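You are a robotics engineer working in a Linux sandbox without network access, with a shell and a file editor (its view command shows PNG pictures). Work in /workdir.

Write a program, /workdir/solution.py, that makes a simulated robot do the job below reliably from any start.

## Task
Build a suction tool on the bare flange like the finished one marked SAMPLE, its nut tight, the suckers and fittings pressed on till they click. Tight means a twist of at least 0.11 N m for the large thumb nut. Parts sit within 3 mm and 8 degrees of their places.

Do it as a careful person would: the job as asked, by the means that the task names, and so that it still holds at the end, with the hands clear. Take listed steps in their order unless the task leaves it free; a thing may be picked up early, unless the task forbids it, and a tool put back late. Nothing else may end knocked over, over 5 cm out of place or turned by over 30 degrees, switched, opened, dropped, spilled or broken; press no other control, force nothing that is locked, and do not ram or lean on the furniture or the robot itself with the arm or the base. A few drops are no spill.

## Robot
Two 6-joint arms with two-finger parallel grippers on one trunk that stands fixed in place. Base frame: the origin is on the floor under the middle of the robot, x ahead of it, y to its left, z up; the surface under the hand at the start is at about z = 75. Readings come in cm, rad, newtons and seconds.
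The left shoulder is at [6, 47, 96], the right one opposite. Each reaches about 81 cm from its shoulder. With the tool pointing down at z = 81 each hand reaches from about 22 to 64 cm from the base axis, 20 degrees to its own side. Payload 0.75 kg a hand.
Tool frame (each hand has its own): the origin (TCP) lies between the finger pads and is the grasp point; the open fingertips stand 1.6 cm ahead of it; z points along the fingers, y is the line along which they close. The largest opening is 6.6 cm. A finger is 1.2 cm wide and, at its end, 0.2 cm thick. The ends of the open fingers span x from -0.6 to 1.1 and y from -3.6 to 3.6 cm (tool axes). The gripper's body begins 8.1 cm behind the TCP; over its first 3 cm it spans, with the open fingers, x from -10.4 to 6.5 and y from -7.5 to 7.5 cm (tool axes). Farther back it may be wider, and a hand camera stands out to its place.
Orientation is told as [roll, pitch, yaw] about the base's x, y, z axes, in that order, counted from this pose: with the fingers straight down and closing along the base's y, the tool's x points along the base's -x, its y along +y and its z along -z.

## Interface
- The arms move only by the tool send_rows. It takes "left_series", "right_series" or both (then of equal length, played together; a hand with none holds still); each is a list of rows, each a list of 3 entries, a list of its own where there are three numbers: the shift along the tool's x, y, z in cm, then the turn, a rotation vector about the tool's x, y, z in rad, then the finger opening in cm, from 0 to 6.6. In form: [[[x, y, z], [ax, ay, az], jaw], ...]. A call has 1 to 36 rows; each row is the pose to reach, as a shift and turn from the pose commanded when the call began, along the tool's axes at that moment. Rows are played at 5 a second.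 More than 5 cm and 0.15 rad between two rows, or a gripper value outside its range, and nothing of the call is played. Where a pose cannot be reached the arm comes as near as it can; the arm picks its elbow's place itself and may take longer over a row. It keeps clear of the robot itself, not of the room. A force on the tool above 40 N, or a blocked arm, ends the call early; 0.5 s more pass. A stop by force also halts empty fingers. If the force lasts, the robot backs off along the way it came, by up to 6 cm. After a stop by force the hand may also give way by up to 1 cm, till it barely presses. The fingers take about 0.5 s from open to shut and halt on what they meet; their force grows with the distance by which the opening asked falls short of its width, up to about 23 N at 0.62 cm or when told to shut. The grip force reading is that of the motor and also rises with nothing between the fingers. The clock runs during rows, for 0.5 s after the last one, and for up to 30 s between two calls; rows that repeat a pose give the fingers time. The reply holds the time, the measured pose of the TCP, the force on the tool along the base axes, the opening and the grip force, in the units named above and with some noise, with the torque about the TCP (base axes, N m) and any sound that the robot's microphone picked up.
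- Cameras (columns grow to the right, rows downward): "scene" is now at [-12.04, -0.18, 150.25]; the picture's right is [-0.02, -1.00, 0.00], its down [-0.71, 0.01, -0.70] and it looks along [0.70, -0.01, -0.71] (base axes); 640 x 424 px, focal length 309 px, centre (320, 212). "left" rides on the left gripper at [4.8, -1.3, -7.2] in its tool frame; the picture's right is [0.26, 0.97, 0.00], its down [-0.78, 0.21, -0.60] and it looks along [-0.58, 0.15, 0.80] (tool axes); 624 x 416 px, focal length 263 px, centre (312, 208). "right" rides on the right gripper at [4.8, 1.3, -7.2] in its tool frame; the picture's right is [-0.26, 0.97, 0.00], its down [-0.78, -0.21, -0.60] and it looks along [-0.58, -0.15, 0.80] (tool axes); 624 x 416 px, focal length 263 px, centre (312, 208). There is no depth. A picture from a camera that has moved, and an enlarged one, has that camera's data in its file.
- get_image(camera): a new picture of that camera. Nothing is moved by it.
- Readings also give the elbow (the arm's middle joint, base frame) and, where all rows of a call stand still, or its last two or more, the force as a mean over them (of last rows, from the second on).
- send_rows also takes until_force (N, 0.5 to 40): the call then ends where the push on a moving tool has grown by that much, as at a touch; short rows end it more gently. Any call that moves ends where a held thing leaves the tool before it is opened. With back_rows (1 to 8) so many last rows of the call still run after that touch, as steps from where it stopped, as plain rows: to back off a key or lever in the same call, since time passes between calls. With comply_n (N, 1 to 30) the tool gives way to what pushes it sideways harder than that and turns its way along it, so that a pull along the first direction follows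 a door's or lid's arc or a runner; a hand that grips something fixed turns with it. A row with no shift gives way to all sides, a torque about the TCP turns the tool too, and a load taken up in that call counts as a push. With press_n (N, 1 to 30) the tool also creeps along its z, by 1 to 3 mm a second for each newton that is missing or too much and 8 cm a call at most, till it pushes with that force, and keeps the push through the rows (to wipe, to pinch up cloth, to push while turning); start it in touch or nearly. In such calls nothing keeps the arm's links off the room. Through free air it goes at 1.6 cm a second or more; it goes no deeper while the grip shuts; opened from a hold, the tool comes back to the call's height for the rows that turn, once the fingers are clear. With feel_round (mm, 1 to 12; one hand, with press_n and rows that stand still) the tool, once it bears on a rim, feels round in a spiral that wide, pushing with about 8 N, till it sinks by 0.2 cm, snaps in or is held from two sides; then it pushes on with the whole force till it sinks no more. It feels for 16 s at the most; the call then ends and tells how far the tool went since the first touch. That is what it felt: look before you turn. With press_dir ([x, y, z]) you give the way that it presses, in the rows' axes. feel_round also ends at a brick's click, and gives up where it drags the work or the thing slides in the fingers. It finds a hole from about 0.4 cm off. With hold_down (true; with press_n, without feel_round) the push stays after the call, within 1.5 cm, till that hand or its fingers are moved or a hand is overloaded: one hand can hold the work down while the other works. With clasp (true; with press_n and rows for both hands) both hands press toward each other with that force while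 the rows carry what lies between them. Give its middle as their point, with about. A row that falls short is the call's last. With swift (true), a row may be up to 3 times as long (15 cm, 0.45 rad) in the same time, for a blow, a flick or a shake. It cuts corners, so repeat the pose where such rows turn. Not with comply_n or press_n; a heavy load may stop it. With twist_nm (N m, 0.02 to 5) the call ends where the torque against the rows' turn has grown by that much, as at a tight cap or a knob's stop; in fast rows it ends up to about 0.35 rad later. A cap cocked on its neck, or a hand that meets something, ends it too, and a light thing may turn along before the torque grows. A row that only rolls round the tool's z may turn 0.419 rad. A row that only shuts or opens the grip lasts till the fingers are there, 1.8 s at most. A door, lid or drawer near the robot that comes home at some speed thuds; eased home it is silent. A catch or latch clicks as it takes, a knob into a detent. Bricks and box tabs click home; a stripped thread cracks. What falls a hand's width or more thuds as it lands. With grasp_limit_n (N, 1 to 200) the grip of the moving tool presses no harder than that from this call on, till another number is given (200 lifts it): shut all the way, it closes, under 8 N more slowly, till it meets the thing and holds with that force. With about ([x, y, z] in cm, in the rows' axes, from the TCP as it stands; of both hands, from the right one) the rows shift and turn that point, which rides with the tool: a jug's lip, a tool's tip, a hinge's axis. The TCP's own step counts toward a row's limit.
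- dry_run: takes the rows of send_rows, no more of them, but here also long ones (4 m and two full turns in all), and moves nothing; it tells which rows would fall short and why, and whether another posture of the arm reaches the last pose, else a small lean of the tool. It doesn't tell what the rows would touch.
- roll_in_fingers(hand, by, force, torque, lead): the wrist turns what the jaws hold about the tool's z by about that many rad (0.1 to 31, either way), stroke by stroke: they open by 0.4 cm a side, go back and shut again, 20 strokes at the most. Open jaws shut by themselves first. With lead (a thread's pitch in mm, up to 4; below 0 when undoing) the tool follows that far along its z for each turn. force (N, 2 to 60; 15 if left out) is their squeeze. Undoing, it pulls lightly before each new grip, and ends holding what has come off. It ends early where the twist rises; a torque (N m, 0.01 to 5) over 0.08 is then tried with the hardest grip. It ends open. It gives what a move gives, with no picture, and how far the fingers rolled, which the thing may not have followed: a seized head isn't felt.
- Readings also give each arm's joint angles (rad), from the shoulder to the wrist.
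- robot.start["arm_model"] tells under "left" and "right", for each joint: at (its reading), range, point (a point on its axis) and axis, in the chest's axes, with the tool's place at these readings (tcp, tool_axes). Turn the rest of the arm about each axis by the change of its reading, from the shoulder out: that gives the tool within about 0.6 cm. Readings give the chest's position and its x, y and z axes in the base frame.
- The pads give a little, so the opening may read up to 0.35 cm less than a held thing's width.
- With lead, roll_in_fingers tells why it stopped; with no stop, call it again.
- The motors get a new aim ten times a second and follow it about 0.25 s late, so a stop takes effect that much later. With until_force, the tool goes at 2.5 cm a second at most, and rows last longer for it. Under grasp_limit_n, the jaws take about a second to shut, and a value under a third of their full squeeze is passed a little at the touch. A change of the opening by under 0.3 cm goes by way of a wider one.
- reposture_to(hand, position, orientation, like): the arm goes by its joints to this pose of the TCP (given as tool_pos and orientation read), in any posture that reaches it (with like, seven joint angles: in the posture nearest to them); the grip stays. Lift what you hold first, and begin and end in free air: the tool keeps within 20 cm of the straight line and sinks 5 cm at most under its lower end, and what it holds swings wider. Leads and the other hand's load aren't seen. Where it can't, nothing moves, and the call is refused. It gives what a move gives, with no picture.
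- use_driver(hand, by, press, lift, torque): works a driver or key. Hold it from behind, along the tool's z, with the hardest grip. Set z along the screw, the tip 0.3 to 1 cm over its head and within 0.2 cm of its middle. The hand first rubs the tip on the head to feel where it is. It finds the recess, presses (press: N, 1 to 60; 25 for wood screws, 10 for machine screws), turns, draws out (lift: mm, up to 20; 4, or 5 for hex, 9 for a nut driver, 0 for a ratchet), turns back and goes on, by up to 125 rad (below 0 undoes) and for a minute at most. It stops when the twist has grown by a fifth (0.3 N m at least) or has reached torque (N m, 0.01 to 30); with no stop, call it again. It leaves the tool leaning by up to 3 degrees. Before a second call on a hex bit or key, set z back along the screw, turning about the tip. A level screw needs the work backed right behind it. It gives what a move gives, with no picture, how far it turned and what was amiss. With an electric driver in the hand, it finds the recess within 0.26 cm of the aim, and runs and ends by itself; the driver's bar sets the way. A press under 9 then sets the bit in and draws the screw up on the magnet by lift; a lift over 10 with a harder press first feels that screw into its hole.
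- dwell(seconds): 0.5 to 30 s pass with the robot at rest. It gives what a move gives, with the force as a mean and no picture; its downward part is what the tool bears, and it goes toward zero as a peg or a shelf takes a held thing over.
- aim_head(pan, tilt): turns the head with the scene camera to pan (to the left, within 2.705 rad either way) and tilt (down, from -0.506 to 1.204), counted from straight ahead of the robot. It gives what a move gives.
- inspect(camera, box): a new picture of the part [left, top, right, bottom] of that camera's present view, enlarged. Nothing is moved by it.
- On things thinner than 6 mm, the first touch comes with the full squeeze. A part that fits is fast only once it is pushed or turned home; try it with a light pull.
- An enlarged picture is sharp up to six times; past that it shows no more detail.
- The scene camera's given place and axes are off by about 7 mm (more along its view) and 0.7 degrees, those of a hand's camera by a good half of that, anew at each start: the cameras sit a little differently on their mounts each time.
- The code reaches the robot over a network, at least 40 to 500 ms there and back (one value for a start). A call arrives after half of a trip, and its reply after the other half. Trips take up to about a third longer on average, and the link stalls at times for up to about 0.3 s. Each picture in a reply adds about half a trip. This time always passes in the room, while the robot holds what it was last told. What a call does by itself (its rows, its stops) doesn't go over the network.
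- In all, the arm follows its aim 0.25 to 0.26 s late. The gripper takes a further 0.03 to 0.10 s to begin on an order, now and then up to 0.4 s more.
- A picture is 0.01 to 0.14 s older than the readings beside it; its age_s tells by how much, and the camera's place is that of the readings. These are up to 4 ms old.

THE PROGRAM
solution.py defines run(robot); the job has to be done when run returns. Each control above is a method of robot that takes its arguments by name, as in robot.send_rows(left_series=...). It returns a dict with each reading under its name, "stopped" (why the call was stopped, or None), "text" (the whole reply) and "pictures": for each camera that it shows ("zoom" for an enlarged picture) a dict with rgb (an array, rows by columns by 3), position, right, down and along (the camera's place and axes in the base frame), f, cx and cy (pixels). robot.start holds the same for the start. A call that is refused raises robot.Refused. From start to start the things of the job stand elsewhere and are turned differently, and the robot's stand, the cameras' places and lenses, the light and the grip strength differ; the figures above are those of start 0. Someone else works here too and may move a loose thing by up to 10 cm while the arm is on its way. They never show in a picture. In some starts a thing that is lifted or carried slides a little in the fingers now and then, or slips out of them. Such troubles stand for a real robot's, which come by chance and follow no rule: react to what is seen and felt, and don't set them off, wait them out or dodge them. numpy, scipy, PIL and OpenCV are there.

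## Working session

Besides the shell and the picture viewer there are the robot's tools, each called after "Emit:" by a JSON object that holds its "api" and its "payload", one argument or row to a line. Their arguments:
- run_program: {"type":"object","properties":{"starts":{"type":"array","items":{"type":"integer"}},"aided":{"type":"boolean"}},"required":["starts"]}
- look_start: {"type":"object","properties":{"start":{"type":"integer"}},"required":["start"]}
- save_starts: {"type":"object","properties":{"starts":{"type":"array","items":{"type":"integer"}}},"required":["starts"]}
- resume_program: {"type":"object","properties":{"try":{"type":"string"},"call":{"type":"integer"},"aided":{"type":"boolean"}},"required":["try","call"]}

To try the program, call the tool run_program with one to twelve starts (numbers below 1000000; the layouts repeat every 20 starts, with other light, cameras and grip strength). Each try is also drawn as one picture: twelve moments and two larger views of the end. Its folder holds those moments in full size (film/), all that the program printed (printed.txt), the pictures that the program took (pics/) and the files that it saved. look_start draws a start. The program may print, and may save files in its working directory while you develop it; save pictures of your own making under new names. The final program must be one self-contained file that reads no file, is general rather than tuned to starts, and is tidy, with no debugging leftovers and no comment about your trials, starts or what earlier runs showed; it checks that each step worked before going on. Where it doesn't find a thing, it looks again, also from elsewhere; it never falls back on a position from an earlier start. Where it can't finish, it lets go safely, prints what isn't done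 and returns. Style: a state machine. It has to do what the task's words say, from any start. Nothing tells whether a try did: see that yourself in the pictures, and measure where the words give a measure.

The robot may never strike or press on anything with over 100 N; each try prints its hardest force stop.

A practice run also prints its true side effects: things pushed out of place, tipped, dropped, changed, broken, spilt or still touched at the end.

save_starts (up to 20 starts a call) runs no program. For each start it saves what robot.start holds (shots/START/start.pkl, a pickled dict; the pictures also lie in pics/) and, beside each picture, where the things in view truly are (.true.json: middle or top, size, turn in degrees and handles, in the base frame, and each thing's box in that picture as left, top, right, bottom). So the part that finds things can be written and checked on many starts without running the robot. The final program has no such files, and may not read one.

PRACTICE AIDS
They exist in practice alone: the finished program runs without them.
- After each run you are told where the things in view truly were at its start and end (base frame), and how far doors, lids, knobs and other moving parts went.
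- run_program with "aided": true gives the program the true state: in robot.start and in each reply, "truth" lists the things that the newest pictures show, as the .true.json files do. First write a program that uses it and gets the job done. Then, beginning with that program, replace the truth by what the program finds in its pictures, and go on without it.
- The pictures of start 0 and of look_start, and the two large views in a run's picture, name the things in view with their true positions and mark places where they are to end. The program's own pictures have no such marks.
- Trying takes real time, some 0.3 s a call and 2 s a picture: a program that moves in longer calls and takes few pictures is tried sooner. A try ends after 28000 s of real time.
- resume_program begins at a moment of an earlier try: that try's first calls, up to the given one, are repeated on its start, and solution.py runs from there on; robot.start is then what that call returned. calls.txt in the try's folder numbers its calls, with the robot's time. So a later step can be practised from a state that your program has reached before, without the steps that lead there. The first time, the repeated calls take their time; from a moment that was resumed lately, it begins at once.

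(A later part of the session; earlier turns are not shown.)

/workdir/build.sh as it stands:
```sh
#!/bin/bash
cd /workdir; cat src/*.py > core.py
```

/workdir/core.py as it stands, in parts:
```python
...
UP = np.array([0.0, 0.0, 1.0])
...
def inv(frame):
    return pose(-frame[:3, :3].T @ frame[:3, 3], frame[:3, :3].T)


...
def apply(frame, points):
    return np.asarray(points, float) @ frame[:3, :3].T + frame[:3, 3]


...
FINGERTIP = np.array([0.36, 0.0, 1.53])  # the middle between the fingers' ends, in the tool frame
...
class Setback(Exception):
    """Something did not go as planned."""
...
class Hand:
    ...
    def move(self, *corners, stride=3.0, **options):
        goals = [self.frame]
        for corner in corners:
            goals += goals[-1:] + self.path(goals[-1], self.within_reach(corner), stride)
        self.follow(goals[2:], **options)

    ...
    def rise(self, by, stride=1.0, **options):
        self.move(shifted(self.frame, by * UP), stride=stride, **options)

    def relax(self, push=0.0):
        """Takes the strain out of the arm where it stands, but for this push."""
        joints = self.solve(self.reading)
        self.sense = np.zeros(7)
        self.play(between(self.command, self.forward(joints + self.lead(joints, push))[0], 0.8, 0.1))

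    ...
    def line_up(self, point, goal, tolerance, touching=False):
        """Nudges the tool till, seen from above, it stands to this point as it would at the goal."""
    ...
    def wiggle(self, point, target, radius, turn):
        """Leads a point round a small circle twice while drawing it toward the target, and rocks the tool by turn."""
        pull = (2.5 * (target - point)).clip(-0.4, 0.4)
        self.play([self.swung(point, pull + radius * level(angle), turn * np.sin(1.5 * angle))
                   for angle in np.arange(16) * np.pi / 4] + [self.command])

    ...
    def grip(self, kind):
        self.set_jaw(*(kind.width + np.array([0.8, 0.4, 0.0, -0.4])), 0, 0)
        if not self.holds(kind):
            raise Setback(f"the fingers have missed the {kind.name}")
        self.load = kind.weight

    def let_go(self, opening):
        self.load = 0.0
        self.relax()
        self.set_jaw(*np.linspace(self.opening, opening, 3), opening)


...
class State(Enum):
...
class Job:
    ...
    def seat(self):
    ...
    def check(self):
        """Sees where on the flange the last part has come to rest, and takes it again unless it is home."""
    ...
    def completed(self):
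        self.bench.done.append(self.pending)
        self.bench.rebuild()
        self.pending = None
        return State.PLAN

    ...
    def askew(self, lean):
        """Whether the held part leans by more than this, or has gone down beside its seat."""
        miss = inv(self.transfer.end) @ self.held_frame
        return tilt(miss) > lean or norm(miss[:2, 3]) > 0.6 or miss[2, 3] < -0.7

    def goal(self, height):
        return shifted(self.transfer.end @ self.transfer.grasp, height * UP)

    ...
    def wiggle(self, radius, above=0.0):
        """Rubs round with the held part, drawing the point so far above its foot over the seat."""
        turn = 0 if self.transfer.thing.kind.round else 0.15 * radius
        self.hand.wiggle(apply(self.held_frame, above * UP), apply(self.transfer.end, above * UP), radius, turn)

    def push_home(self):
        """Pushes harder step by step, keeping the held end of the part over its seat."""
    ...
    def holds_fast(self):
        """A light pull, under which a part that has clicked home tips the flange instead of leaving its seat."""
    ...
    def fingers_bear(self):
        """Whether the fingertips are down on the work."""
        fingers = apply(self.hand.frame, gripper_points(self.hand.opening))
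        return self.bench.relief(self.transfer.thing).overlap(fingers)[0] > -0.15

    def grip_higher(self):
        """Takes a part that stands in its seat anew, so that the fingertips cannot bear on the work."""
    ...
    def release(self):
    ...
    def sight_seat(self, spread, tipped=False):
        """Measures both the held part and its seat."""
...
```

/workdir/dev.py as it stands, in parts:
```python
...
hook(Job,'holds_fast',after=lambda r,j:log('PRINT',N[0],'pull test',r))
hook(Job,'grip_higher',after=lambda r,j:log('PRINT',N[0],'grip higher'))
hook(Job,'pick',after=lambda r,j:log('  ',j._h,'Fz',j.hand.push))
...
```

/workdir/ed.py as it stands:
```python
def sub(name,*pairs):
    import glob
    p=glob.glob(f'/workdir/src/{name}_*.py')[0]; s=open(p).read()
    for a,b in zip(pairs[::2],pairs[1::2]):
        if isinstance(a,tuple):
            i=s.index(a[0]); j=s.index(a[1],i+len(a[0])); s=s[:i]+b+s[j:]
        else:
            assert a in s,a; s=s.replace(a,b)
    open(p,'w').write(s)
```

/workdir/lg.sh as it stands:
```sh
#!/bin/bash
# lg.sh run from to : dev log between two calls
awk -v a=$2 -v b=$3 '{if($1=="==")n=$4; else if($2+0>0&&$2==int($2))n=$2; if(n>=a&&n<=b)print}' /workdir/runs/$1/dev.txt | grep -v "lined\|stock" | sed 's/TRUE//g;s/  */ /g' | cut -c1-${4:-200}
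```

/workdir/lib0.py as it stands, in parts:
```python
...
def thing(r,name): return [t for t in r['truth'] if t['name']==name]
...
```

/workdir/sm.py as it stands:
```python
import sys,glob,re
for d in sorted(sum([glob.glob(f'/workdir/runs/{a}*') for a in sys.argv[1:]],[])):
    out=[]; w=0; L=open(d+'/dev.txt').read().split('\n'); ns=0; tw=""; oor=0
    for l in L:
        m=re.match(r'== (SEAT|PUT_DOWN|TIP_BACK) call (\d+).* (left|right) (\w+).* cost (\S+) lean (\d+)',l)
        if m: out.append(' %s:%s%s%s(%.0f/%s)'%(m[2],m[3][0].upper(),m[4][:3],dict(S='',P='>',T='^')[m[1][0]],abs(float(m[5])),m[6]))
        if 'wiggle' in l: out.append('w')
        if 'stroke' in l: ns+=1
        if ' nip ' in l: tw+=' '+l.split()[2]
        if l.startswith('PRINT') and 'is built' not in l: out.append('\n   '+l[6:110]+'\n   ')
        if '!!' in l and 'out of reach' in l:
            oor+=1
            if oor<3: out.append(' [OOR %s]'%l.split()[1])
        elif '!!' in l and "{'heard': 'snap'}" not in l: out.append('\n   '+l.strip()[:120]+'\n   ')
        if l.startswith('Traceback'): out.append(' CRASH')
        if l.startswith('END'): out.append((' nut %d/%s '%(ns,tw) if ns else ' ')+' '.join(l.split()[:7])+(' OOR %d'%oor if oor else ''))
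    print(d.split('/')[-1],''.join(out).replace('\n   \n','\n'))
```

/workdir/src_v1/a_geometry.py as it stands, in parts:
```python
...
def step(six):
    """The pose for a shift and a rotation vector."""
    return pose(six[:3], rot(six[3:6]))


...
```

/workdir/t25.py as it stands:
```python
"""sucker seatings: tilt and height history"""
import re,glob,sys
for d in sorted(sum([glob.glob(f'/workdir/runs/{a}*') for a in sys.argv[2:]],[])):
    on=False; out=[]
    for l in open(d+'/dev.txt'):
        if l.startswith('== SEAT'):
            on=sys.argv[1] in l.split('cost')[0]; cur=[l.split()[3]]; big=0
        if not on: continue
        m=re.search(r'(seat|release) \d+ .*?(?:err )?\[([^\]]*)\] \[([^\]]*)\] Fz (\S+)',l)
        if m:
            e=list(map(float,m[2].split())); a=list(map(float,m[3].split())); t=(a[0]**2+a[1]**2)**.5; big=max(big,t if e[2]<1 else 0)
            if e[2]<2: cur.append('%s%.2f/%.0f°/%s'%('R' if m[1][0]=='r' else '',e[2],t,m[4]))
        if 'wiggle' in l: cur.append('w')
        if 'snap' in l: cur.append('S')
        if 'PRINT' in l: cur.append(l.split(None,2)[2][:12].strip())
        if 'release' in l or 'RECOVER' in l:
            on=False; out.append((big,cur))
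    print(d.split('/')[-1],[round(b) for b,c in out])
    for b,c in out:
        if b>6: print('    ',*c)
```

```bash
cd /workdir; python3 sm.py 023; python3 t25.py sucker 023
```

```text
023_start30  44:Rwhi>(0/1) 62:Lfla>(0/7) 80:Rhos(1/15) 109:Rsil(0/7)w 143:Lred(1/7) 171:Lbla(2/8)
   !! 172 {'stopped': 'stopped in row 7 (left hand): the held thing left the tool; the commanded pose is now the measured o
   172 SEAT: stopped in row 7 (left hand): the held thing left the tool; the commanded pose is now the meas
   202 examined PLAN [39.09 23.23] t0 [0.66 0.41 0.31] TRUE bla [37.0, 21.7] z75.0 tilt0 yaw-100.0
    211:Lbla(6/7)w 248:Rwhi(1/1) 281:Lthu(0/7) 437:Rsuc(0/8)w
   462 PICK: the sucker is not where it was seen 0.14/62 0.14/62
   476 examined PLAN [ 34.46 -20.25] t0 [0.73 0.23 0.21] TRUE suc [32.2, -21.5] z75.0 tilt0 yaw-145.0
    486:Rsuc(0/1)ww
   518 examined PLAN [38.9   7.43] t0 [0.83 0.27 0.27] TRUE suc [36.9, 5.9] z75.0 tilt0 yaw-34.0
    527:Lsuc(0/1)ww
   560 examined PLAN [34.64 35.23] t0 [0.84 0.28 0.26] TRUE suc [32.5, 33.7] z75.0 tilt0 yaw-163.0
    569:Lsuc(0/3)www nut 7/ 0.22 END call 611 t 956.9 real 1810
023_start31  45:Rhos(1/15)w
   !! 65 {'heard': 'pop'}
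    75:Lhos(0/1) 93:Rsil(1/13)w 122:Lred(1/1)w 153:Lbla(1/0) 188:Rwhi>(0/1) 205:Rwhi(1/1)w 244:Rthu(0/6)w 431:Rsuc(0/15)ww 462:Lsuc(0/7)w 491:Lsuc(0/2)w 523:Rsuc(0/2) nut 7/ 0.28 END call 550 t 766.6 real 1338
023_start32  45:Lfla>(0/7) 66:Rhos(0/1)w 97:Rsil(0/6) 120:Lred(1/2)w 150:Lbla>(0/7) 167:Lbla(4/1) 201:Rwhi(2/1)w 241:Lthu(0/2) 418:Rsuc(0/15)w 451:Lsuc(0/9)ww 486:Lsuc(0/1)w 521:Rsuc(0/2)ww nut 7/ 0.23 END call 551 t 992.1 real 1896
023_start33  44:Rfla>(2/30) 63:Lhos(3/7) 87:Rsil(1/22) 116:Lred(1/7) 144:Lbla(7/1)w 178:Rwhi>(1/0) 198:Lwhi(10/8)w 235:Lthu(0/2) 443:Lsuc(1/22)ww 478:Rsuc(1/15)www 516:Lsuc(0/2)ww 545:Lsuc(0/2)w nut 8/ 0.07 0.26 END call 568 t 820.6 real 1453
023_start34  44:Rsuc>(0/7) 62:Lfla>(0/0) 80:Rhos(1/7)
   112 pull test True
    124:Rsil(0/1) 148:Lred(1/2)w 179:Lbla(1/1) 211:Lwhi(4/15) 245:Rthu(0/1) 407:Lsuc(0/10)w 446:Lsuc(4/1)ww 481:Lsuc(0/1)w 521:Rsuc(0/1)ww nut 7/ 0.23 END call 560 t 757.1 real 1359
023_start35  47:Lsuc>(0/6) 65:Rsuc>(0/1) 83:Lhos>(0/0) 100:Lfla>(1/30) 117:Lhos(1/7)ww 150:Lsil(0/14) 179:Lred(1/7) 205:Lbla(1/8)w 243:Rwhi(1/0) 279:Rthu(0/7) 433:Lsuc(0/1)ww 466:Rsuc(0/1)w 499:Rsuc(0/7)w 535:Lsuc(0/2)ww nut 7/ 0.17 END call 563 t 987.2 real 1703
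023_start36  45:Lbla>(0/1) 65:Lsuc>(0/8) 82:Lfla>(1/22) 100:Rhos(1/15)w 128:Rsil(1/6) 154:Lred(1/9)w 186:Lbla(1/1) 220:Rwhi(3/0) 252:Rthu(0/7) 450:Rsuc(3/38)ww 488:Lsuc(0/6)ww 525:Lsuc(0/7)w 561:Rsuc(0/1)w nut 7/ 0.2 END call 595 t 973.0 real 1732
023_start37  45:Lfla>(0/7) 63:Rhos(0/1)ww 92:Rsil(0/7)w 120:Lred(1/2) 145:Lbla(1/8)w 182:Rwhi(1/0)w 221:Lthu(0/1)w 400:Rsuc(0/8)w 434:Lsuc(0/2)w 461:Rsuc(0/1)w 495:Lsuc(0/2)w nut 7/ 0.2 END call 527 t 746.2 real 1323
023_start38  44:Rred>(0/0) 61:Rfla>(0/7) 78:Rhos(1/0) 106:Rsil(0/1) 129:Rred(1/1) 158:Lbla(1/8)ww 201:Rwhi(1/1)w 242:Rthu(0/2)w 401:Rsuc(0/8)ww 440:Lsuc(0/8)w 470:Lsuc(0/1)w 505:Rsuc(0/3)www
   533 PRESS: the sucker goes on askew 
    543:Rsuc(0/8)ww
   566 PRESS: the sucker goes on askew 
    576:Rsuc>(8/23) 593:Rsuc(0/11)w nut 7/ 0.21 END call 623 t 1023.3 real 2162
023_start39  44:Rsuc>(0/0) 62:Lfla>(0/0) 80:Rhos(0/8)wwwww 123:Lsil(0/0)w 153:Lred(1/1)w 182:Lbla(1/1) 217:Rwhi(1/1)w 254:Rthu(0/1) 420:Lsuc(0/4)w 449:Lsuc(0/1)w 479:Lsuc(0/4)w
   502 PICK: the sucker is not where it was seen 0.06/74 -0.00/73
   516 examined PLAN [ 41.84 -20.12] t0 [0.93 0.26 0.25] TRUE suc [41.6, -20.2] z75.0 tilt0 yaw-49.0
    525:Rsuc(0/1)w nut 7/ 0.3 END call 554 t 801.3 real 1482
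023_start30 [8, 3, 3, 10]
     437 1.24/1°/3.3 0.46/5°/4.7 0.22/7°/6.3 w -0.01/8°/7.8 S R-0.12/8°/5.8
     569 1.29/0°/0.4 0.61/6°/3.8 w 0.38/10°/2.9 1.27/1°/-1.5 w 0.48/5°/4.9 0.36/5°/6.9 w S R-0.01/5°/6.8
023_start31 [6, 2, 2, 2]
     431 1.20/1°/0.7 0.46/2°/4.3 0.34/5°/4.9 w 0.15/5°/9.1 w S R-0.16/6°/6.7
023_start32 [3, 3, 8, 1]
     486 1.35/0°/2.6 0.57/3°/3.7 0.31/8°/6.4 w 0.02/1°/5.3 S R-0.17/1°/9.0
023_start33 [3, 7, 1, 5]
     478 1.27/0°/-2.0 w 0.45/5°/5.0 0.37/6°/6.2 w 0.24/6°/7.2 w S R-0.14/7°/7.7
023_start34 [5, 1, 5, 6]
023_start35 [4, 3, 5, 5]
023_start36 [4, 3, 5, 3]
023_start37 [2, 2, 4, 4]
023_start38 [2, 1, 4, 12, 18, 6]
     505 1.21/0°/1.7 0.68/3°/2.7 w w 0.30/6°/5.3 0.30/6°/4.7 w 0.12/12°/7.5 PRESS: the s
     543 1.25/0°/2.3 0.45/2°/3.0 0.31/2°/4.8 w 0.20/9°/7.9 w 0.13/18°/9.1 PRESS: the s
     593 1.13/0°/-1.9 0.41/2°/4.0 0.18/3°/6.6 w -0.01/5°/7.0 S R-0.38/6°/8.8
023_start39 [4, 1, 3, 2]
```

```bash
cd /workdir && grep -l "crack" runs/*/dev.txt runs/*/printed.txt; grep -h "heard" runs/*/dev.txt | sed "s/.*heard': //" | sort | uniq -c | sort -rn | head; grep -h " nip " runs/023*/dev.txt | sed 's/ [-0-9.]*:[-0-9.]*//g' | cut -c1-120; ./lg.sh 023_start38 496 600 175 | cut -c1-175 | sed 's/| fl [0-9./ ]*//'
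```

```text
    203 'snap'}
      8 'pop'}
      2 'thud'}
      2 'snap', 'stops so far': '1, the hardest at 42 N'}
      1 'thud, thud, thud, thud'}
      1 'thud, thud'}
    nip 424 0.22 Fz 5.8 w 2.38 [0.25] [0.33] [0.17]
    nip 414 0.28 Fz 9.3 w 2.35 [0.31] [0.36]
    nip 404 0.23 Fz 6.0 w 2.34 [0.20] [0.22] [0.27] [0.32]
    nip 399 0.07 Fz 9.4 w 2.34 [0.08] [0.10] [0.12] [0.14] [0.10] [0.12] [0.12]
    nip 430 0.26 Fz 8.6 w 2.34 [0.28] [0.33]
    nip 394 0.23 Fz 7.1 w 2.37 [0.28] [0.31]
    nip 419 0.17 Fz 6.3 w 2.33 [0.25] [0.24]
    nip 435 0.2 Fz 7.6 w 2.37 [0.23] [0.25]
    nip 386 0.2 Fz 5.4 w 2.38 [0.26] [0.26]
    nip 388 0.21 Fz 6.5 w 2.35 [0.30] [0.29]
    nip 407 0.3 Fz 8.4 w 2.34 [0.37] [0.33]
 sight 498 sucker 0.91/73 [ 32.68 -15.67 74.99] [-0.01 -0. 75. ] suc [33.8, -14.8] z75.0 tilt0 yaw-167.0
 sight 500 sucker 0.86/83 [ 32.67 -15.68 74.96] [-0.01 -0.01 75. ] suc [33.8, -14.8] z75.0 tilt0 yaw-167.0
 held 0.72/66 [ 0.26 -0.02 0.76] [1.4 1.2] w2.21 Fz -3.9
== SEAT call 505 t 834.0 real 1538 right sucker cost -0.3 lean 3 head 10 [ 32.6 -15.8 76.65] -> [30.41 -9.15 81.4 ] first sucker on the white arm
 seat 508 held 0.81/66 [ 0.25 -0.02 0.78] [1.3 1.6] w2.21 err [ 0.24 -0.14 3.36] [ 0.4 0.2 -1.1] Fz 0.0 suc [31.9, -8.3] z84.9 tilt1 yaw179.0 fla [33.8,
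 seat 511 held 0.81/67 [ 0.27 -0.02 0.76] [0.7 1.8] w2.21 err [-0.04 0.09 1.21] [0.3 0. 0.1] Fz 1.7 suc [31.6, -8.5] z82.8 tilt0 yaw-180.0 fla [33.8, -3
 seat 516 held 0.78/70 [ 0.28 -0.01 0.74] [-1. 1.1] w2.21 err [ 0.03 -0.33 0.68] [ 2.5 -0.8 2.7] Fz 2.7 suc [31.8, -8.4] z82.1 tilt2 yaw-179.0 fla [33.8,
 wiggle 517 0.2 [ 0.25 -0.17 0.65] Fz 1.7
 wiggle 519 0.35 [-0.1 0.06 0.58] Fz 4.7
 seat 522 held 0.76/71 [ 0.28 -0.01 0.7 ] [-2.7 1.2] w2.21 err [ 0.05 -0.03 0.3 ] [ 5.6 -0.9 3.1] Fz 5.3 suc [31.4, -8.5] z81.7 tilt5 yaw-179.0 fla [33.7
== PRESS call 522 t 859.7 real 1646 
 seat 528 held 0.79/72 [ 0.28 -0.01 0.7 ] [-2.7 1.3] w2.21 err [ 0.03 -0.04 0.3 ] [ 6.2 -1.2 0.5] Fz 4.7 suc [31.3, -8.6] z81.6 tilt5 yaw178.0 fla [33.6,
 wiggle 528 0.2 [0.18 0.2 0.3 ] Fz 4.7
 seat 533 held 0.80/76 [ 0.29 -0. 0.61] [-8.3 0.4] w2.18 err [ 0.06 -0.02 0.12] [12.1 -1.6 0.9] Fz 7.5 suc [31.1, -8.7] z81.3 tilt11 yaw178.0 fla [33.5, 
PRINT 533 PRESS: the sucker goes on askew 
== RECOVER call 533 t 876.1 real 1712 
== SURVEY call 534 t 880.3 real 1722 
== SEAT call 543 t 885.5 real 1753 right sucker cost -0.2 lean 8 head 8 [ 35.58 -24.06 80.95] -> [29.94 -9.57 81.31] first sucker on the white arm
 seat 546 held 0.78/76 [ 0.29 -0.01 0.61] [-8.4 0.3] w2.18 err [ 0.4 -0.12 3.23] [-0.1 -0.2 -0.6] Fz 0.4 suc [31.3, -8.6] z84.7 tilt0 yaw177.0 fla [33.5
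 seat 549 held 0.78/76 [ 0.3 -0.01 0.61] [-8.7 0.3] w2.18 err [ 0.06 -0.05 1.25] [ 0.3 -0.4 0.1] Fz 2.3 suc [31.0, -8.9] z82.7 tilt0 yaw178.0 fla [33.5,
 seat 552 held 0.75/76 [ 0.3 -0. 0.59] [-9.1 0.3] w2.18 err [ 0.1 -0.03 0.45] [ 1.5 -0.3 -0.1] Fz 3.0 suc [31.1, -8.9] z82.0 tilt0 yaw178.0 fla [33.5, -3
== PRESS call 552 t 903.0 real 1800 
 seat 556 held 0.81/76 [0.31 0. 0.58] [-9. 0.3] w2.18 err [ 0.09 -0.03 0.31] [ 1.9 -0.9 1.1] Fz 4.8 suc [31.0, -8.9] z81.7 tilt0 yaw178.0 fla [33.5, -3.8
 wiggle 556 0.2 [0.12 0.11 0.32] Fz 4.8
 seat 561 held 0.86/92 [0.31 0.01 0.46] [-15.8 0.2] w2.18 err [ 0.07 -0.03 0.2 ] [ 9.4 -0.7 1.8] Fz 7.9 suc [30.8, -9.0] z81.4 tilt8 yaw177.0 fla [33.3, 
 wiggle 561 0.2 [0.23 0.34 0.19] Fz 7.9
 seat 566 held 0.85/94 [0.29 0. 0.31] [-22.5 -0.3] w2.14 err [ 0.05 -0.02 0.13] [17.5 -0.8 1.8] Fz 9.1 suc [30.5, -9.3] z81.0 tilt16 yaw176.0 fla [33.1, 
PRINT 566 PRESS: the sucker goes on askew 
== RECOVER call 566 t 926.0 real 1892 
== SURVEY call 567 t 929.9 real 1905 
== PUT_DOWN call 576 t 934.9 real 1934 right sucker cost 8.0 lean 23 head 71 [ 35.1 -24.18 81.25] -> [43.33 -4.41 75. ] 
 release 580 [-0. -0.15 -0.16] [-0. 0.3 0.1] Fz 4.4
 sight 584 sucker 0.87/104 [43.54 -4.21 74.82] [ -0.21 -0.11 120.14] suc [44.8, -3.5] z75.0 tilt0 yaw-127.0
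== PICK call 584 t 955.4 real 1974 right sucker cost 0.3 lean 8 head 146 [43.54 -4.21 74.82] -> [ 29. -10.44 81.32] first sucker on the white arm
 sight 586 sucker 0.95/67 [43.54 -4.2 74.87] [ -0.17 -0.12 -164.86] suc [44.8, -3.5] z75.0 tilt0 yaw-127.0
 sight 588 sucker 0.91/69 [43.54 -4.21 74.89] [ -0.14 -0.12 -164.86] suc [44.8, -3.5] z75.0 tilt0 yaw-127.0
 held 0.83/55 [0.1 0.01 0.79] [10.6 0.6] w2.38 Fz -4.8
== SEAT call 593 t 971.4 real 2003 right sucker cost -0.2 lean 11 head 3 [43.62 -3.95 76.76] -> [ 29. -10.44 81.32] first sucker on the white arm
 seat 596 held 0.78/70 [0.08 0.02 0.74] [5.7 1.9] w2.38 err [ 0.21 -0.07 3.49] [ 5. 1.4 -0.6] Fz 2.7 suc [30.3, -9.5] z84.8 tilt2 yaw95.0 fla [32.8, -4.
 seat 599 held 0.80/70 [0.05 0. 0.88] [4.5 2.6] w2.38 err [-0.03 -0.01 1.13] [0.4 0.3 0.1] Fz -1.9 suc [30.1, -9.8] z82.6 tilt4 yaw96.0 fla [32.8, -4.9] 
```

```bash
cd /workdir && python3 - <<'E'
from ed import sub
sub('g',('''    def push_home(self):''','''    def holds_fast'''),'''    def lower_home(self):
        """Lowers a loosely fitting part to its seat, pushing and rubbing where it catches."""
        for push in (0, 2, 4, 7):
            self.hand.rise(-self.height - 0.1, stride=0.3, push=push, rest=3)
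            self.sight_seat(0.15)
            if self.height < 0.12:
                return
            self.wiggle(0.2, self.transfer.thing.kind.grip + 0.6)

    def click_home(self):
        """Pushes harder step by step, keeping the part square on its seat. True once it is fast."""
        hand, top = self.hand, self.transfer.thing.kind.grip + 0.6
        for push in (1, 4, 7, 9, 12, 15):
            if not hand.clicked:
                hand.line_up(apply(self.transfer.end, (self.height + top) * UP), self.goal(self.height), 0.12, True)
            if not hand.clicked:
                hand.rise(-self.height - 0.1, stride=0.3, push=push, rest=3)
            if hand.clicked:
                return True
            self.sight_seat(0.15)
            if self.askew(0.2):
                return False
            if self.height < 0.35 and (self.askew(0.08) or self.fingers_bear()):
                self.grip_anew()
            elif self.askew(0.08):
                hand.move(self.goal(self.height), stride=0.3, push=0)
            elif self.height > 0.12 and push > 5:
                self.wiggle(0.2, top)
            elif push > 10:
                break
        return hand.clicked or self.holds_fast()

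''',
('''    def grip_higher(self):''','''    def release'''),'''    def grip_anew(self):
        """Lets a part that is deep in its seat stand free, and takes it again square and clear of the work."""
        hand, kind = self.hand, self.transfer.thing.kind
        too_deep = kind.grip - apply(self.transfer.grasp, FINGERTIP - kind.depth * UP)[2] - self.height
        lift = max(too_deep, 0.3) if self.fingers_bear() else too_deep
        hand.let_go(kind.width + 0.6)
        hand.rise(lift, stride=0.3)
        hand.grip(kind)
        self.transfer.grasp = inv(self.transfer.end) @ hand.frame
        self.sight_seat(0.15)

''',
('''        hand, step = self.hand, self.transfer.step
        self.pending = step''','''    def check(self)'''),'''        step = self.pending = self.transfer.step
        if not step.clicks:
            self.lower_home()
        elif not self.click_home():
            self.pending = None
            raise Setback(f"the {step.kind.name} does not click home")
        self.release()
        return self.completed() if step.clicks and self.hand.clicked else State.CHECK

''')
E
sed -i "s/hook(Job,'grip_higher',after=lambda r,j:log('PRINT',N\[0\],'grip higher'))/hook(Job,'grip_anew',before=lambda j:log('    anew',N[0]))/" dev.py; sed -i "s/        if 'wiggle' in l: out.append('w')/        if 'wiggle' in l: out.append('w')\n        if ' anew ' in l: out.append('G')/" sm.py;  sed -i "s/        if 'wiggle' in l: cur.append('w')/        if 'wiggle' in l: cur.append('w')\n        if ' anew ' in l: cur.append('G')/" t25.py; ./build.sh; echo "023_start38 522" > resume.txt; ./lg.sh 023_start31 50 92 175 | sed 's/| fl [0-9./ ]*//'; ./lg.sh 023_start39 80 114 175 | sed 's/| fl [0-9./ ]*//'
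```

```text
 seat 51 held 0.77/111 [ 0.41 -0.02 1.14] [-15.3 -0.1] w1.66 err [0.08 0.19 1.44] [-0.1 0.2 0.3] Fz 2.2 hos [31.9, 8.3] z77.3 tilt0 yaw-125.0 fla [28.9, 4.8] z75
 wiggle 56 0.2 [-0.01 -0.02 0.61] Fz 1.7
 seat 59 held 0.57/111 0.57/111 0.57/111 [ 0.44 -0.02 1.1 ] [-15.1 0.1] w1.66 err [ 0.11 -0.02 0.1 ] [-0.1 0.9 1.1] Fz 1.1 hos [32.1, 7.9] z75.9 tilt1 yaw-125.0 
== PRESS call 59 t 90.8 real 163 
 seat 62 held 0.54/111 0.54/111 0.54/111 [ 0.43 -0.02 1.11] [-15.3 0.1] w1.66 err [ 0.12 -0.02 0.03] [0.2 0.8 1.1] Fz 3.1 hos [32.1, 7.9] z75.9 tilt1 yaw-125.0 f
 !! 63 {'heard': 'snap'}
 release 63 [ 0.01 0. -0.04] [0.2 0.5 0. ] Fz 3.2
 !! 65 {'heard': 'pop'}
== CHECK call 66 t 99.7 real 180 
 sight 67 flange 0.68/145 [28.22 5.55 75.04] [ 0.08 0.01 -173.41] fla [28.7, 4.5] z75.0 tilt0 yaw-174.0
 onflange hose fitting 0.65/132 0.60/132 [-0.1 -0.07 0.03] [ 0.69 1.05 -0. ]
== PICK call 67 t 99.7 real 182 left hose fitting cost -0.4 lean 1 head -57 [31.54 9.02 75.79] -> [31.54 9.02 75.79] hose fitting in AIR IN
 sight 70 hose f 0.72/138 [31.49 8.89 75.79] [ -0.43 -1.02 -113.41] hos [32.0, 7.8] z75.9 tilt0 yaw-126.0
 sight 72 hose f 0.72/131 [31.51 8.92 75.79] [ -0.39 -0.95 -113.41] hos [32.0, 7.8] z75.9 tilt0 yaw-126.0
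 held 0.54/111 0.54/111 0.54/111 [ 0.43 -0.02 1.11] [-15.3 0.1] w1.66 Fz 1.7
== SEAT call 75 t 118.0 real 208 left hose fitting cost -0.4 lean 1 head -57 [31.54 9.02 75.79] -> [31.54 9.02 75.79] hose fitting in AIR IN
 seat 77 held 0.69/98 [0.31 0.02 1.02] [ 0.5 -0.4] w1.66 err [ 0.03 -0.01 0.06] [ 0.6 -0.5 -0. ] Fz 1.7 hos [31.9, 7.9] z75.9 tilt1 yaw-123.0 fla [28.7, 4.5] z75
== PRESS call 77 t 118.0 real 210 
 !! 78 {'heard': 'snap'}
 release 78 [-0.02 0.11 -0.05] [ 0.5 -0.5 -0.1] Fz 3.6
== PICK call 81 t 124.2 real 220 right silencer cost 1.3 lean 15 head 140 [ 41.25 -30.12 75. ] -> [24.28 8.18 75.78] silencer in VENT
 sight 84 silenc 0.79/77 [ 41.73 -29.86 74.99] [ -0.02 -0.01 165. ] sil [41.9, -31.1] z75.0 tilt0 yaw-115.0
 sight 86 silenc 0.82/77 [ 41.73 -29.8 74.94] [ -0.03 -0.01 165. ] sil [41.9, -31.1] z75.0 tilt0 yaw-115.0
 held 0.86/58 [ 0.35 -0.01 1.11] [12.8 -0.2] w1.22 Fz -4.7
== SEAT call 80 t 132.3 real 234 right hose fitting cost 0.2 lean 8 head -126 [33.07 -6.88 76.64] -> [31.17 4.72 75.71] hose fitting in AIR IN
 seat 83 held 0.83/106 [0.27 0.01 1.17] [ 7.7 -0.2] w1.64 err [0.09 0.22 3.43] [ 0.6 -0.1 -0.5] Fz 2.1 hos [31.0, 4.6] z79.2 tilt1 yaw-155.0 fla [33.7, 0.9] z75.
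 seat 86 held 0.87/106 [0.27 0.01 1.16] [ 7.7 -0.3] w1.64 err [-0. 0.12 1.2 ] [ 0.1 -0.1 0.1] Fz 1.9 hos [30.9, 4.7] z77.0 tilt0 yaw-154.0 fla [33.7, 0.9] z75.0 
 wiggle 91 0.2 [0.03 0.26 0.78] Fz 5.9
 wiggle 93 0.35 [-0.1 0.11 0.78] Fz 6.6
 wiggle 95 0.5 [-0.18 0.08 0.75] Fz 11.0
 seat 99 held 0.86/106 [0.26 0.01 1.14] [ 5.5 -0.2] w1.64 err [-0.15 -0.17 1.14] [ 2.5 0.4 -0.4] Fz -3.1 hos [30.6, 4.6] z76.9 tilt3 yaw-155.0 fla [33.7, 0.9] z7
 wiggle 103 0.2 [0.08 0.08 0.78] Fz 4.2
 seat 106 held 0.86/106 [0.27 0.01 1.14] [ 5.4 -0.2] w1.64 err [0.01 0.02 0.31] [ 2. 0.3 -1. ] Fz 1.7 hos [30.7, 4.4] z76.1 tilt2 yaw-155.0 fla [33.6, 0.8] z75.0
== PRESS call 106 t 172.3 real 322 
 seat 109 held 0.85/106 [0.26 0.01 1.14] [ 5.4 -0.5] w1.64 err [-0.03 0.03 0.14] [ 1.8 -0.2 -0.6] Fz 2.7 hos [30.7, 4.4] z75.9 tilt2 yaw-155.0 fla [33.7, 0.8] z7
 wiggle 109 0.2 [ 0.04 -0.03 0.14] Fz 2.7
 !! 110 {'heard': 'snap'}
 release 110 [-0.03 -0.08 0.02] [ 1.7 0. -0.5] Fz 4.2
== PICK call 113 t 183.5 real 341 left silencer cost 0.4 lean 0 head -103 [24.3 15.22 75. ] -> [30.99 -2.77 75.78] silencer in VENT
```

Emit:
{"api": "resume_program", "payload": {
  "try": "023_start38",
  "call": 522,
  "aided": true
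}}

```text
start 38: the program ran to its end; ended at 926 s after 44 calls; force stops 0; side effects: none; picture: runs/024_start38/film.png
truly, at the start (base frame, cm): bare tool flange middle [45.9, -4.6, 78.9], turned 165.0 degrees; red collar middle [30.5, -2.2, 76.2], turned 147.0 degrees; black cross arm middle [33.8, 7.5, 76.6], turned 10.0 degrees; white cross arm middle [33.6, -32.9, 76.1], turned 163.0 degrees; large thumb nut middle [45.9, -13.9, 75.7], turned -160.0 degrees; black hose fitting middle [24.0, -14.4, 76.2], turned 34.0 degrees; brass silencer middle [30.6, -9.3, 76.3], turned -123.0 degrees; blue sucker middle [47.8, 11.9, 76.1], turned -71.0 degrees; blue sucker middle [44.6, 5.3, 76.1], turned 5.0 degrees; blue sucker middle [25.1, -8.9, 76.1], turned -134.0 degrees; blue sucker middle [33.8, -14.8, 76.1], turned -167.0 degrees; small wooden holder middle [44.5, -27.0, 75.5], turned -90.0 degrees
truly, at the end (base frame, cm): bare tool flange middle [33.5, -3.9, 78.9], turned 156.0 degrees; red collar middle [33.5, -3.9, 77.8], turned 128.0 degrees; black cross arm middle [33.5, -3.9, 80.6], turned 156.0 degrees; white cross arm middle [33.5, -3.9, 81.1], turned -115.0 degrees; large thumb nut middle [33.5, -3.9, 81.7], turned -148.0 degrees; black hose fitting middle [38.0, -2.6, 77.1], turned 26.0 degrees; brass silencer middle [31.4, 0.3, 77.1], turned 108.0 degrees; blue sucker middle [35.8, 1.2, 82.5], turned -134.0 degrees; blue sucker middle [28.4, -1.6, 82.5], turned 26.0 degrees; blue sucker middle [38.6, -6.1, 82.5], turned 8.0 degrees; blue sucker middle [31.2, -8.9, 82.5], turned 179.0 degrees; small wooden holder middle [44.5, -27.0, 75.5], turned -90.0 degrees; short test block middle [55.0, -35.0, 78.7],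 turned -93.0 degrees; middle test block middle [63.0, -33.5, 79.5], turned -88.0 degrees; power switch middle [64.2, -43.2, 79.8], turned to 20.0 degrees (shut 0.0, open 20.0); down button middle [63.7, -47.7, 79.8], slid to -0.0 (shut 0.0, open 0.3)
truly, parts that move: power switch turns from 0 (shut) to 20 (open) degrees: 20 at the start, 20 to 20 on the way, 20 at the end; probe button slides from 0 (shut) to 3 (open) mm: -0 at the start, -0 to -0 on the way, -0 at the end; parts scale tare button slides from 0 (shut) to 2 (open) mm: -0 at the start, -0 to -0 on the way, -0 at the end; down button slides from 0 (shut) to 3 (open) mm: -0 at the start, -0 to -0 on the way, -0 at the end
```

```bash
cd /workdir; ./lg.sh 024_start38 50 920 175 | sed 's/| fl [0-9./ ]*//'
```

```text
== PRESS call 522 t None real 1225 
 seat 528 held 0.81/72 [ 0.28 -0.01 0.69] [-2.8 1.3] w2.21 err [ 0.04 -0.04 0.26] [ 6.5 -0.9 0.4] Fz 5.9 suc [31.2, -8.7] z81.6 tilt5 yaw178.0 fla [33.6,
 anew 528
 seat 534 held 0.76/70 [ 0.16 -0.03 0.36] [-3.3 2.4] w2.07 err [ 0.05 -0.03 0.37] [ 5.7 0.4 -0.3] Fz 0.9 suc [31.3, -8.6] z81.7 tilt6 yaw178.0 fla [33.6,
 seat 539 held 0.82/70 [ 0.17 -0.03 0.33] [-3.4 2.5] w2.07 err [ 0.08 -0.03 0.05] [ 8.2 0.2 -0.3] Fz 8.9 suc [31.2, -8.9] z81.4 tilt7 yaw178.0 fla [33.5,
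 anew 539
 seat 545 held 0.78/68 [ 0.35 -0.02 0.88] [-0.8 1.2] w2.24 err [ 0.06 -0.03 0.22] [ 3.5 -0.8 -0.2] Fz -1.0 suc [31.2, -8.9] z81.7 tilt4 yaw178.0 fla [33.
 seat 550 held 0.81/71 [ 0.36 -0.01 0.82] [-3.5 0.9] w2.24 err [ 0.07 -0.03 -0. ] [ 7.8 -1.2 -0.2] Fz 7.2 suc [31.2, -8.9] z81.3 tilt7 yaw178.0 fla [33.5
 anew 550
 seat 556 held 0.74/70 [ 0.68 -0.01 0.58] [-2.3 1.8] w2.18 err [ 0.05 -0.03 0.23] [ 4.7 0.1 -0.6] Fz 2.2 suc [31.2, -8.9] z81.6 tilt5 yaw179.0 fla [33.5,
 !! 559 {'heard': 'snap'}
 release 559 [-0.17 0.04 -0.36] [5.2 0.1 0.3] Fz 10.4
== INSPECT call 562 t 915.8 real 1391 
 sight 563 flange 0.71/722 [32.18 -4.75 75.03] [ 0.01 0.49 156.23] fla [33.5, -3.9] z75.0 tilt0 yaw156.0
 sight 565 flange 0.00/0 0.77/134 0.72/86 0.70/1044 [32.21 -4.75 75.02] [ -0.06 0.45 156.41] fla [33.5, -3.9] z75.0 tilt0 yaw156.0
== FINISH call 565 t 920.0 real 1401 
PRINT 566 The suction tool is built. 0.83/41 0.74/86 0.76/118
```

```bash
cd /workdir && python3 - <<'E'
from ed import sub
sub('g',('''            if self.height < 0.35 and (self.askew(0.08)''','''            elif push > 10:'''),'''            if self.askew(0.08):
                hand.relax()
                hand.move(self.goal(max(self.height, 0.25)), stride=0.3, push=0)
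            elif self.height < 0.35 and self.fingers_bear():
                self.grip_higher()
            elif self.height > 0.4:
                self.wiggle(0.2, top)
''',
('''    def grip_anew(self):''','''    def release'''),'''    def grip_higher(self):
        """Takes a part that stands in its seat anew, so that the fingertips cannot bear on the work."""
        hand, thing = self.hand, self.transfer.thing
        thing.frame = self.held_frame
        hand.let_go(thing.kind.width + 0.6)
        hand.rise(0.3)
        hand.grip(thing.kind)
        self.transfer.grasp = inv(thing.frame) @ hand.frame

''','(1, 4, 7, 9, 12, 15)','(1, 5, 8, 10, 12, 15)','elif push > 10:\n                break','elif push > 11:\n                break')
E
sed -i "s/'grip_anew'/'grip_higher'/" dev.py; ./build.sh
```

```text
(no output)
```

Emit:
{"api": "resume_program", "payload": {
  "try": "023_start38",
  "call": 522,
  "aided": true
}}

```text
start 38: the program ran to its end; ended at 889 s after 16 calls; force stops 0; side effects: none; picture: runs/025_start38/film.png
truly, at the start (base frame, cm): bare tool flange middle [45.9, -4.6, 78.9], turned 165.0 degrees; red collar middle [30.5, -2.2, 76.2], turned 147.0 degrees; black cross arm middle [33.8, 7.5, 76.6], turned 10.0 degrees; white cross arm middle [33.6, -32.9, 76.1], turned 163.0 degrees; large thumb nut middle [45.9, -13.9, 75.7], turned -160.0 degrees; black hose fitting middle [24.0, -14.4, 76.2], turned 34.0 degrees; brass silencer middle [30.6, -9.3, 76.3], turned -123.0 degrees; blue sucker middle [47.8, 11.9, 76.1], turned -71.0 degrees; blue sucker middle [44.6, 5.3, 76.1], turned 5.0 degrees; blue sucker middle [25.1, -8.9, 76.1], turned -134.0 degrees; blue sucker middle [33.8, -14.8, 76.1],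 turned -167.0 degrees; small wooden holder middle [44.5, -27.0, 75.5], turned -90.0 degrees
truly, at the end (base frame, cm): bare tool flange middle [33.6, -3.6, 78.9], turned 156.0 degrees; red collar middle [33.7, -3.6, 77.8], turned 129.0 degrees; black cross arm middle [33.6, -3.6, 80.6], turned 157.0 degrees; white cross arm middle [33.6, -3.6, 81.1], turned -114.0 degrees; large thumb nut middle [33.6, -3.6, 81.7], turned -148.0 degrees; black hose fitting middle [38.1, -2.3, 77.1], turned 26.0 degrees; brass silencer middle [31.5, 0.6, 77.1], turned 109.0 degrees; blue sucker middle [35.9, 1.5, 82.5], turned -134.0 degrees; blue sucker middle [28.5, -1.4, 82.5], turned 28.0 degrees; blue sucker middle [38.8, -5.7, 82.5], turned 9.0 degrees; blue sucker middle [31.3, -8.7, 82.5], turned 178.0 degrees; small wooden holder middle [44.5, -27.0, 75.5], turned -90.0 degrees; short test block middle [55.0, -35.0, 78.7], turned -93.0 degrees; middle test block middle [63.0, -33.5, 79.5], turned -88.0 degrees; power switch middle [64.2, -43.2, 79.8], turned to 20.0 degrees (shut 0.0, open 20.0); down button middle [63.7, -47.7, 79.8], slid to -0.0 (shut 0.0, open 0.3)
truly, parts that move: power switch turns from 0 (shut) to 20 (open) degrees: 20 at the start, 20 to 20 on the way, 20 at the end; down button slides from 0 (shut) to 3 (open) mm: -0 at the start, -0 to -0 on the way, -0 at the end
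```

```bash
cd /workdir; cat runs/025_start38/dev.txt | sed 's/| fl [0-9./ ]*//;s/TRUE//g;s/  */ /g' | cut -c1-175 | head -20
```

```text
== PRESS call 522 t None real 1 
 lined 525 [-0.04 0.06 -0.01]
 seat 528 held 0.82/71 [ 0.28 -0.01 0.69] [-2.8 1.3] w2.21 err [ 0.04 -0.04 0.24] [ 6.2 -1. 0.6] Fz 6.1 suc [31.3, -8.6] z81.6 tilt5 yaw178.0 fla [33.6, -3.6] z75.0 tilt0 yaw1
 lined 530 [ 0.08 0.06 -0. ]
 !! 531 {'heard': 'snap'}
 release 531 [-0.02 -0.03 -0.24] [-0.1 0.1 -0.5] Fz 5.7
== INSPECT call 534 t 878.0 real 38 
 sight 535 flange 0.72/737 [32.39 -4.45 75.04] [ -0.49 0.31 156.49] fla [33.6, -3.6] z75.0 tilt0 yaw156.0
 sight 537 flange 0.00/0 0.77/135 0.74/86 0.63/1029 [32.42 -4.44 75.04] [ -0.65 0.37 156.44] fla [33.6, -3.6] z75.0 tilt0 yaw156.0
== FINISH call 537 t 883.0 real 45 
PRINT 538 The suction tool is built. 0.81/44 0.75/85 0.72/101
```

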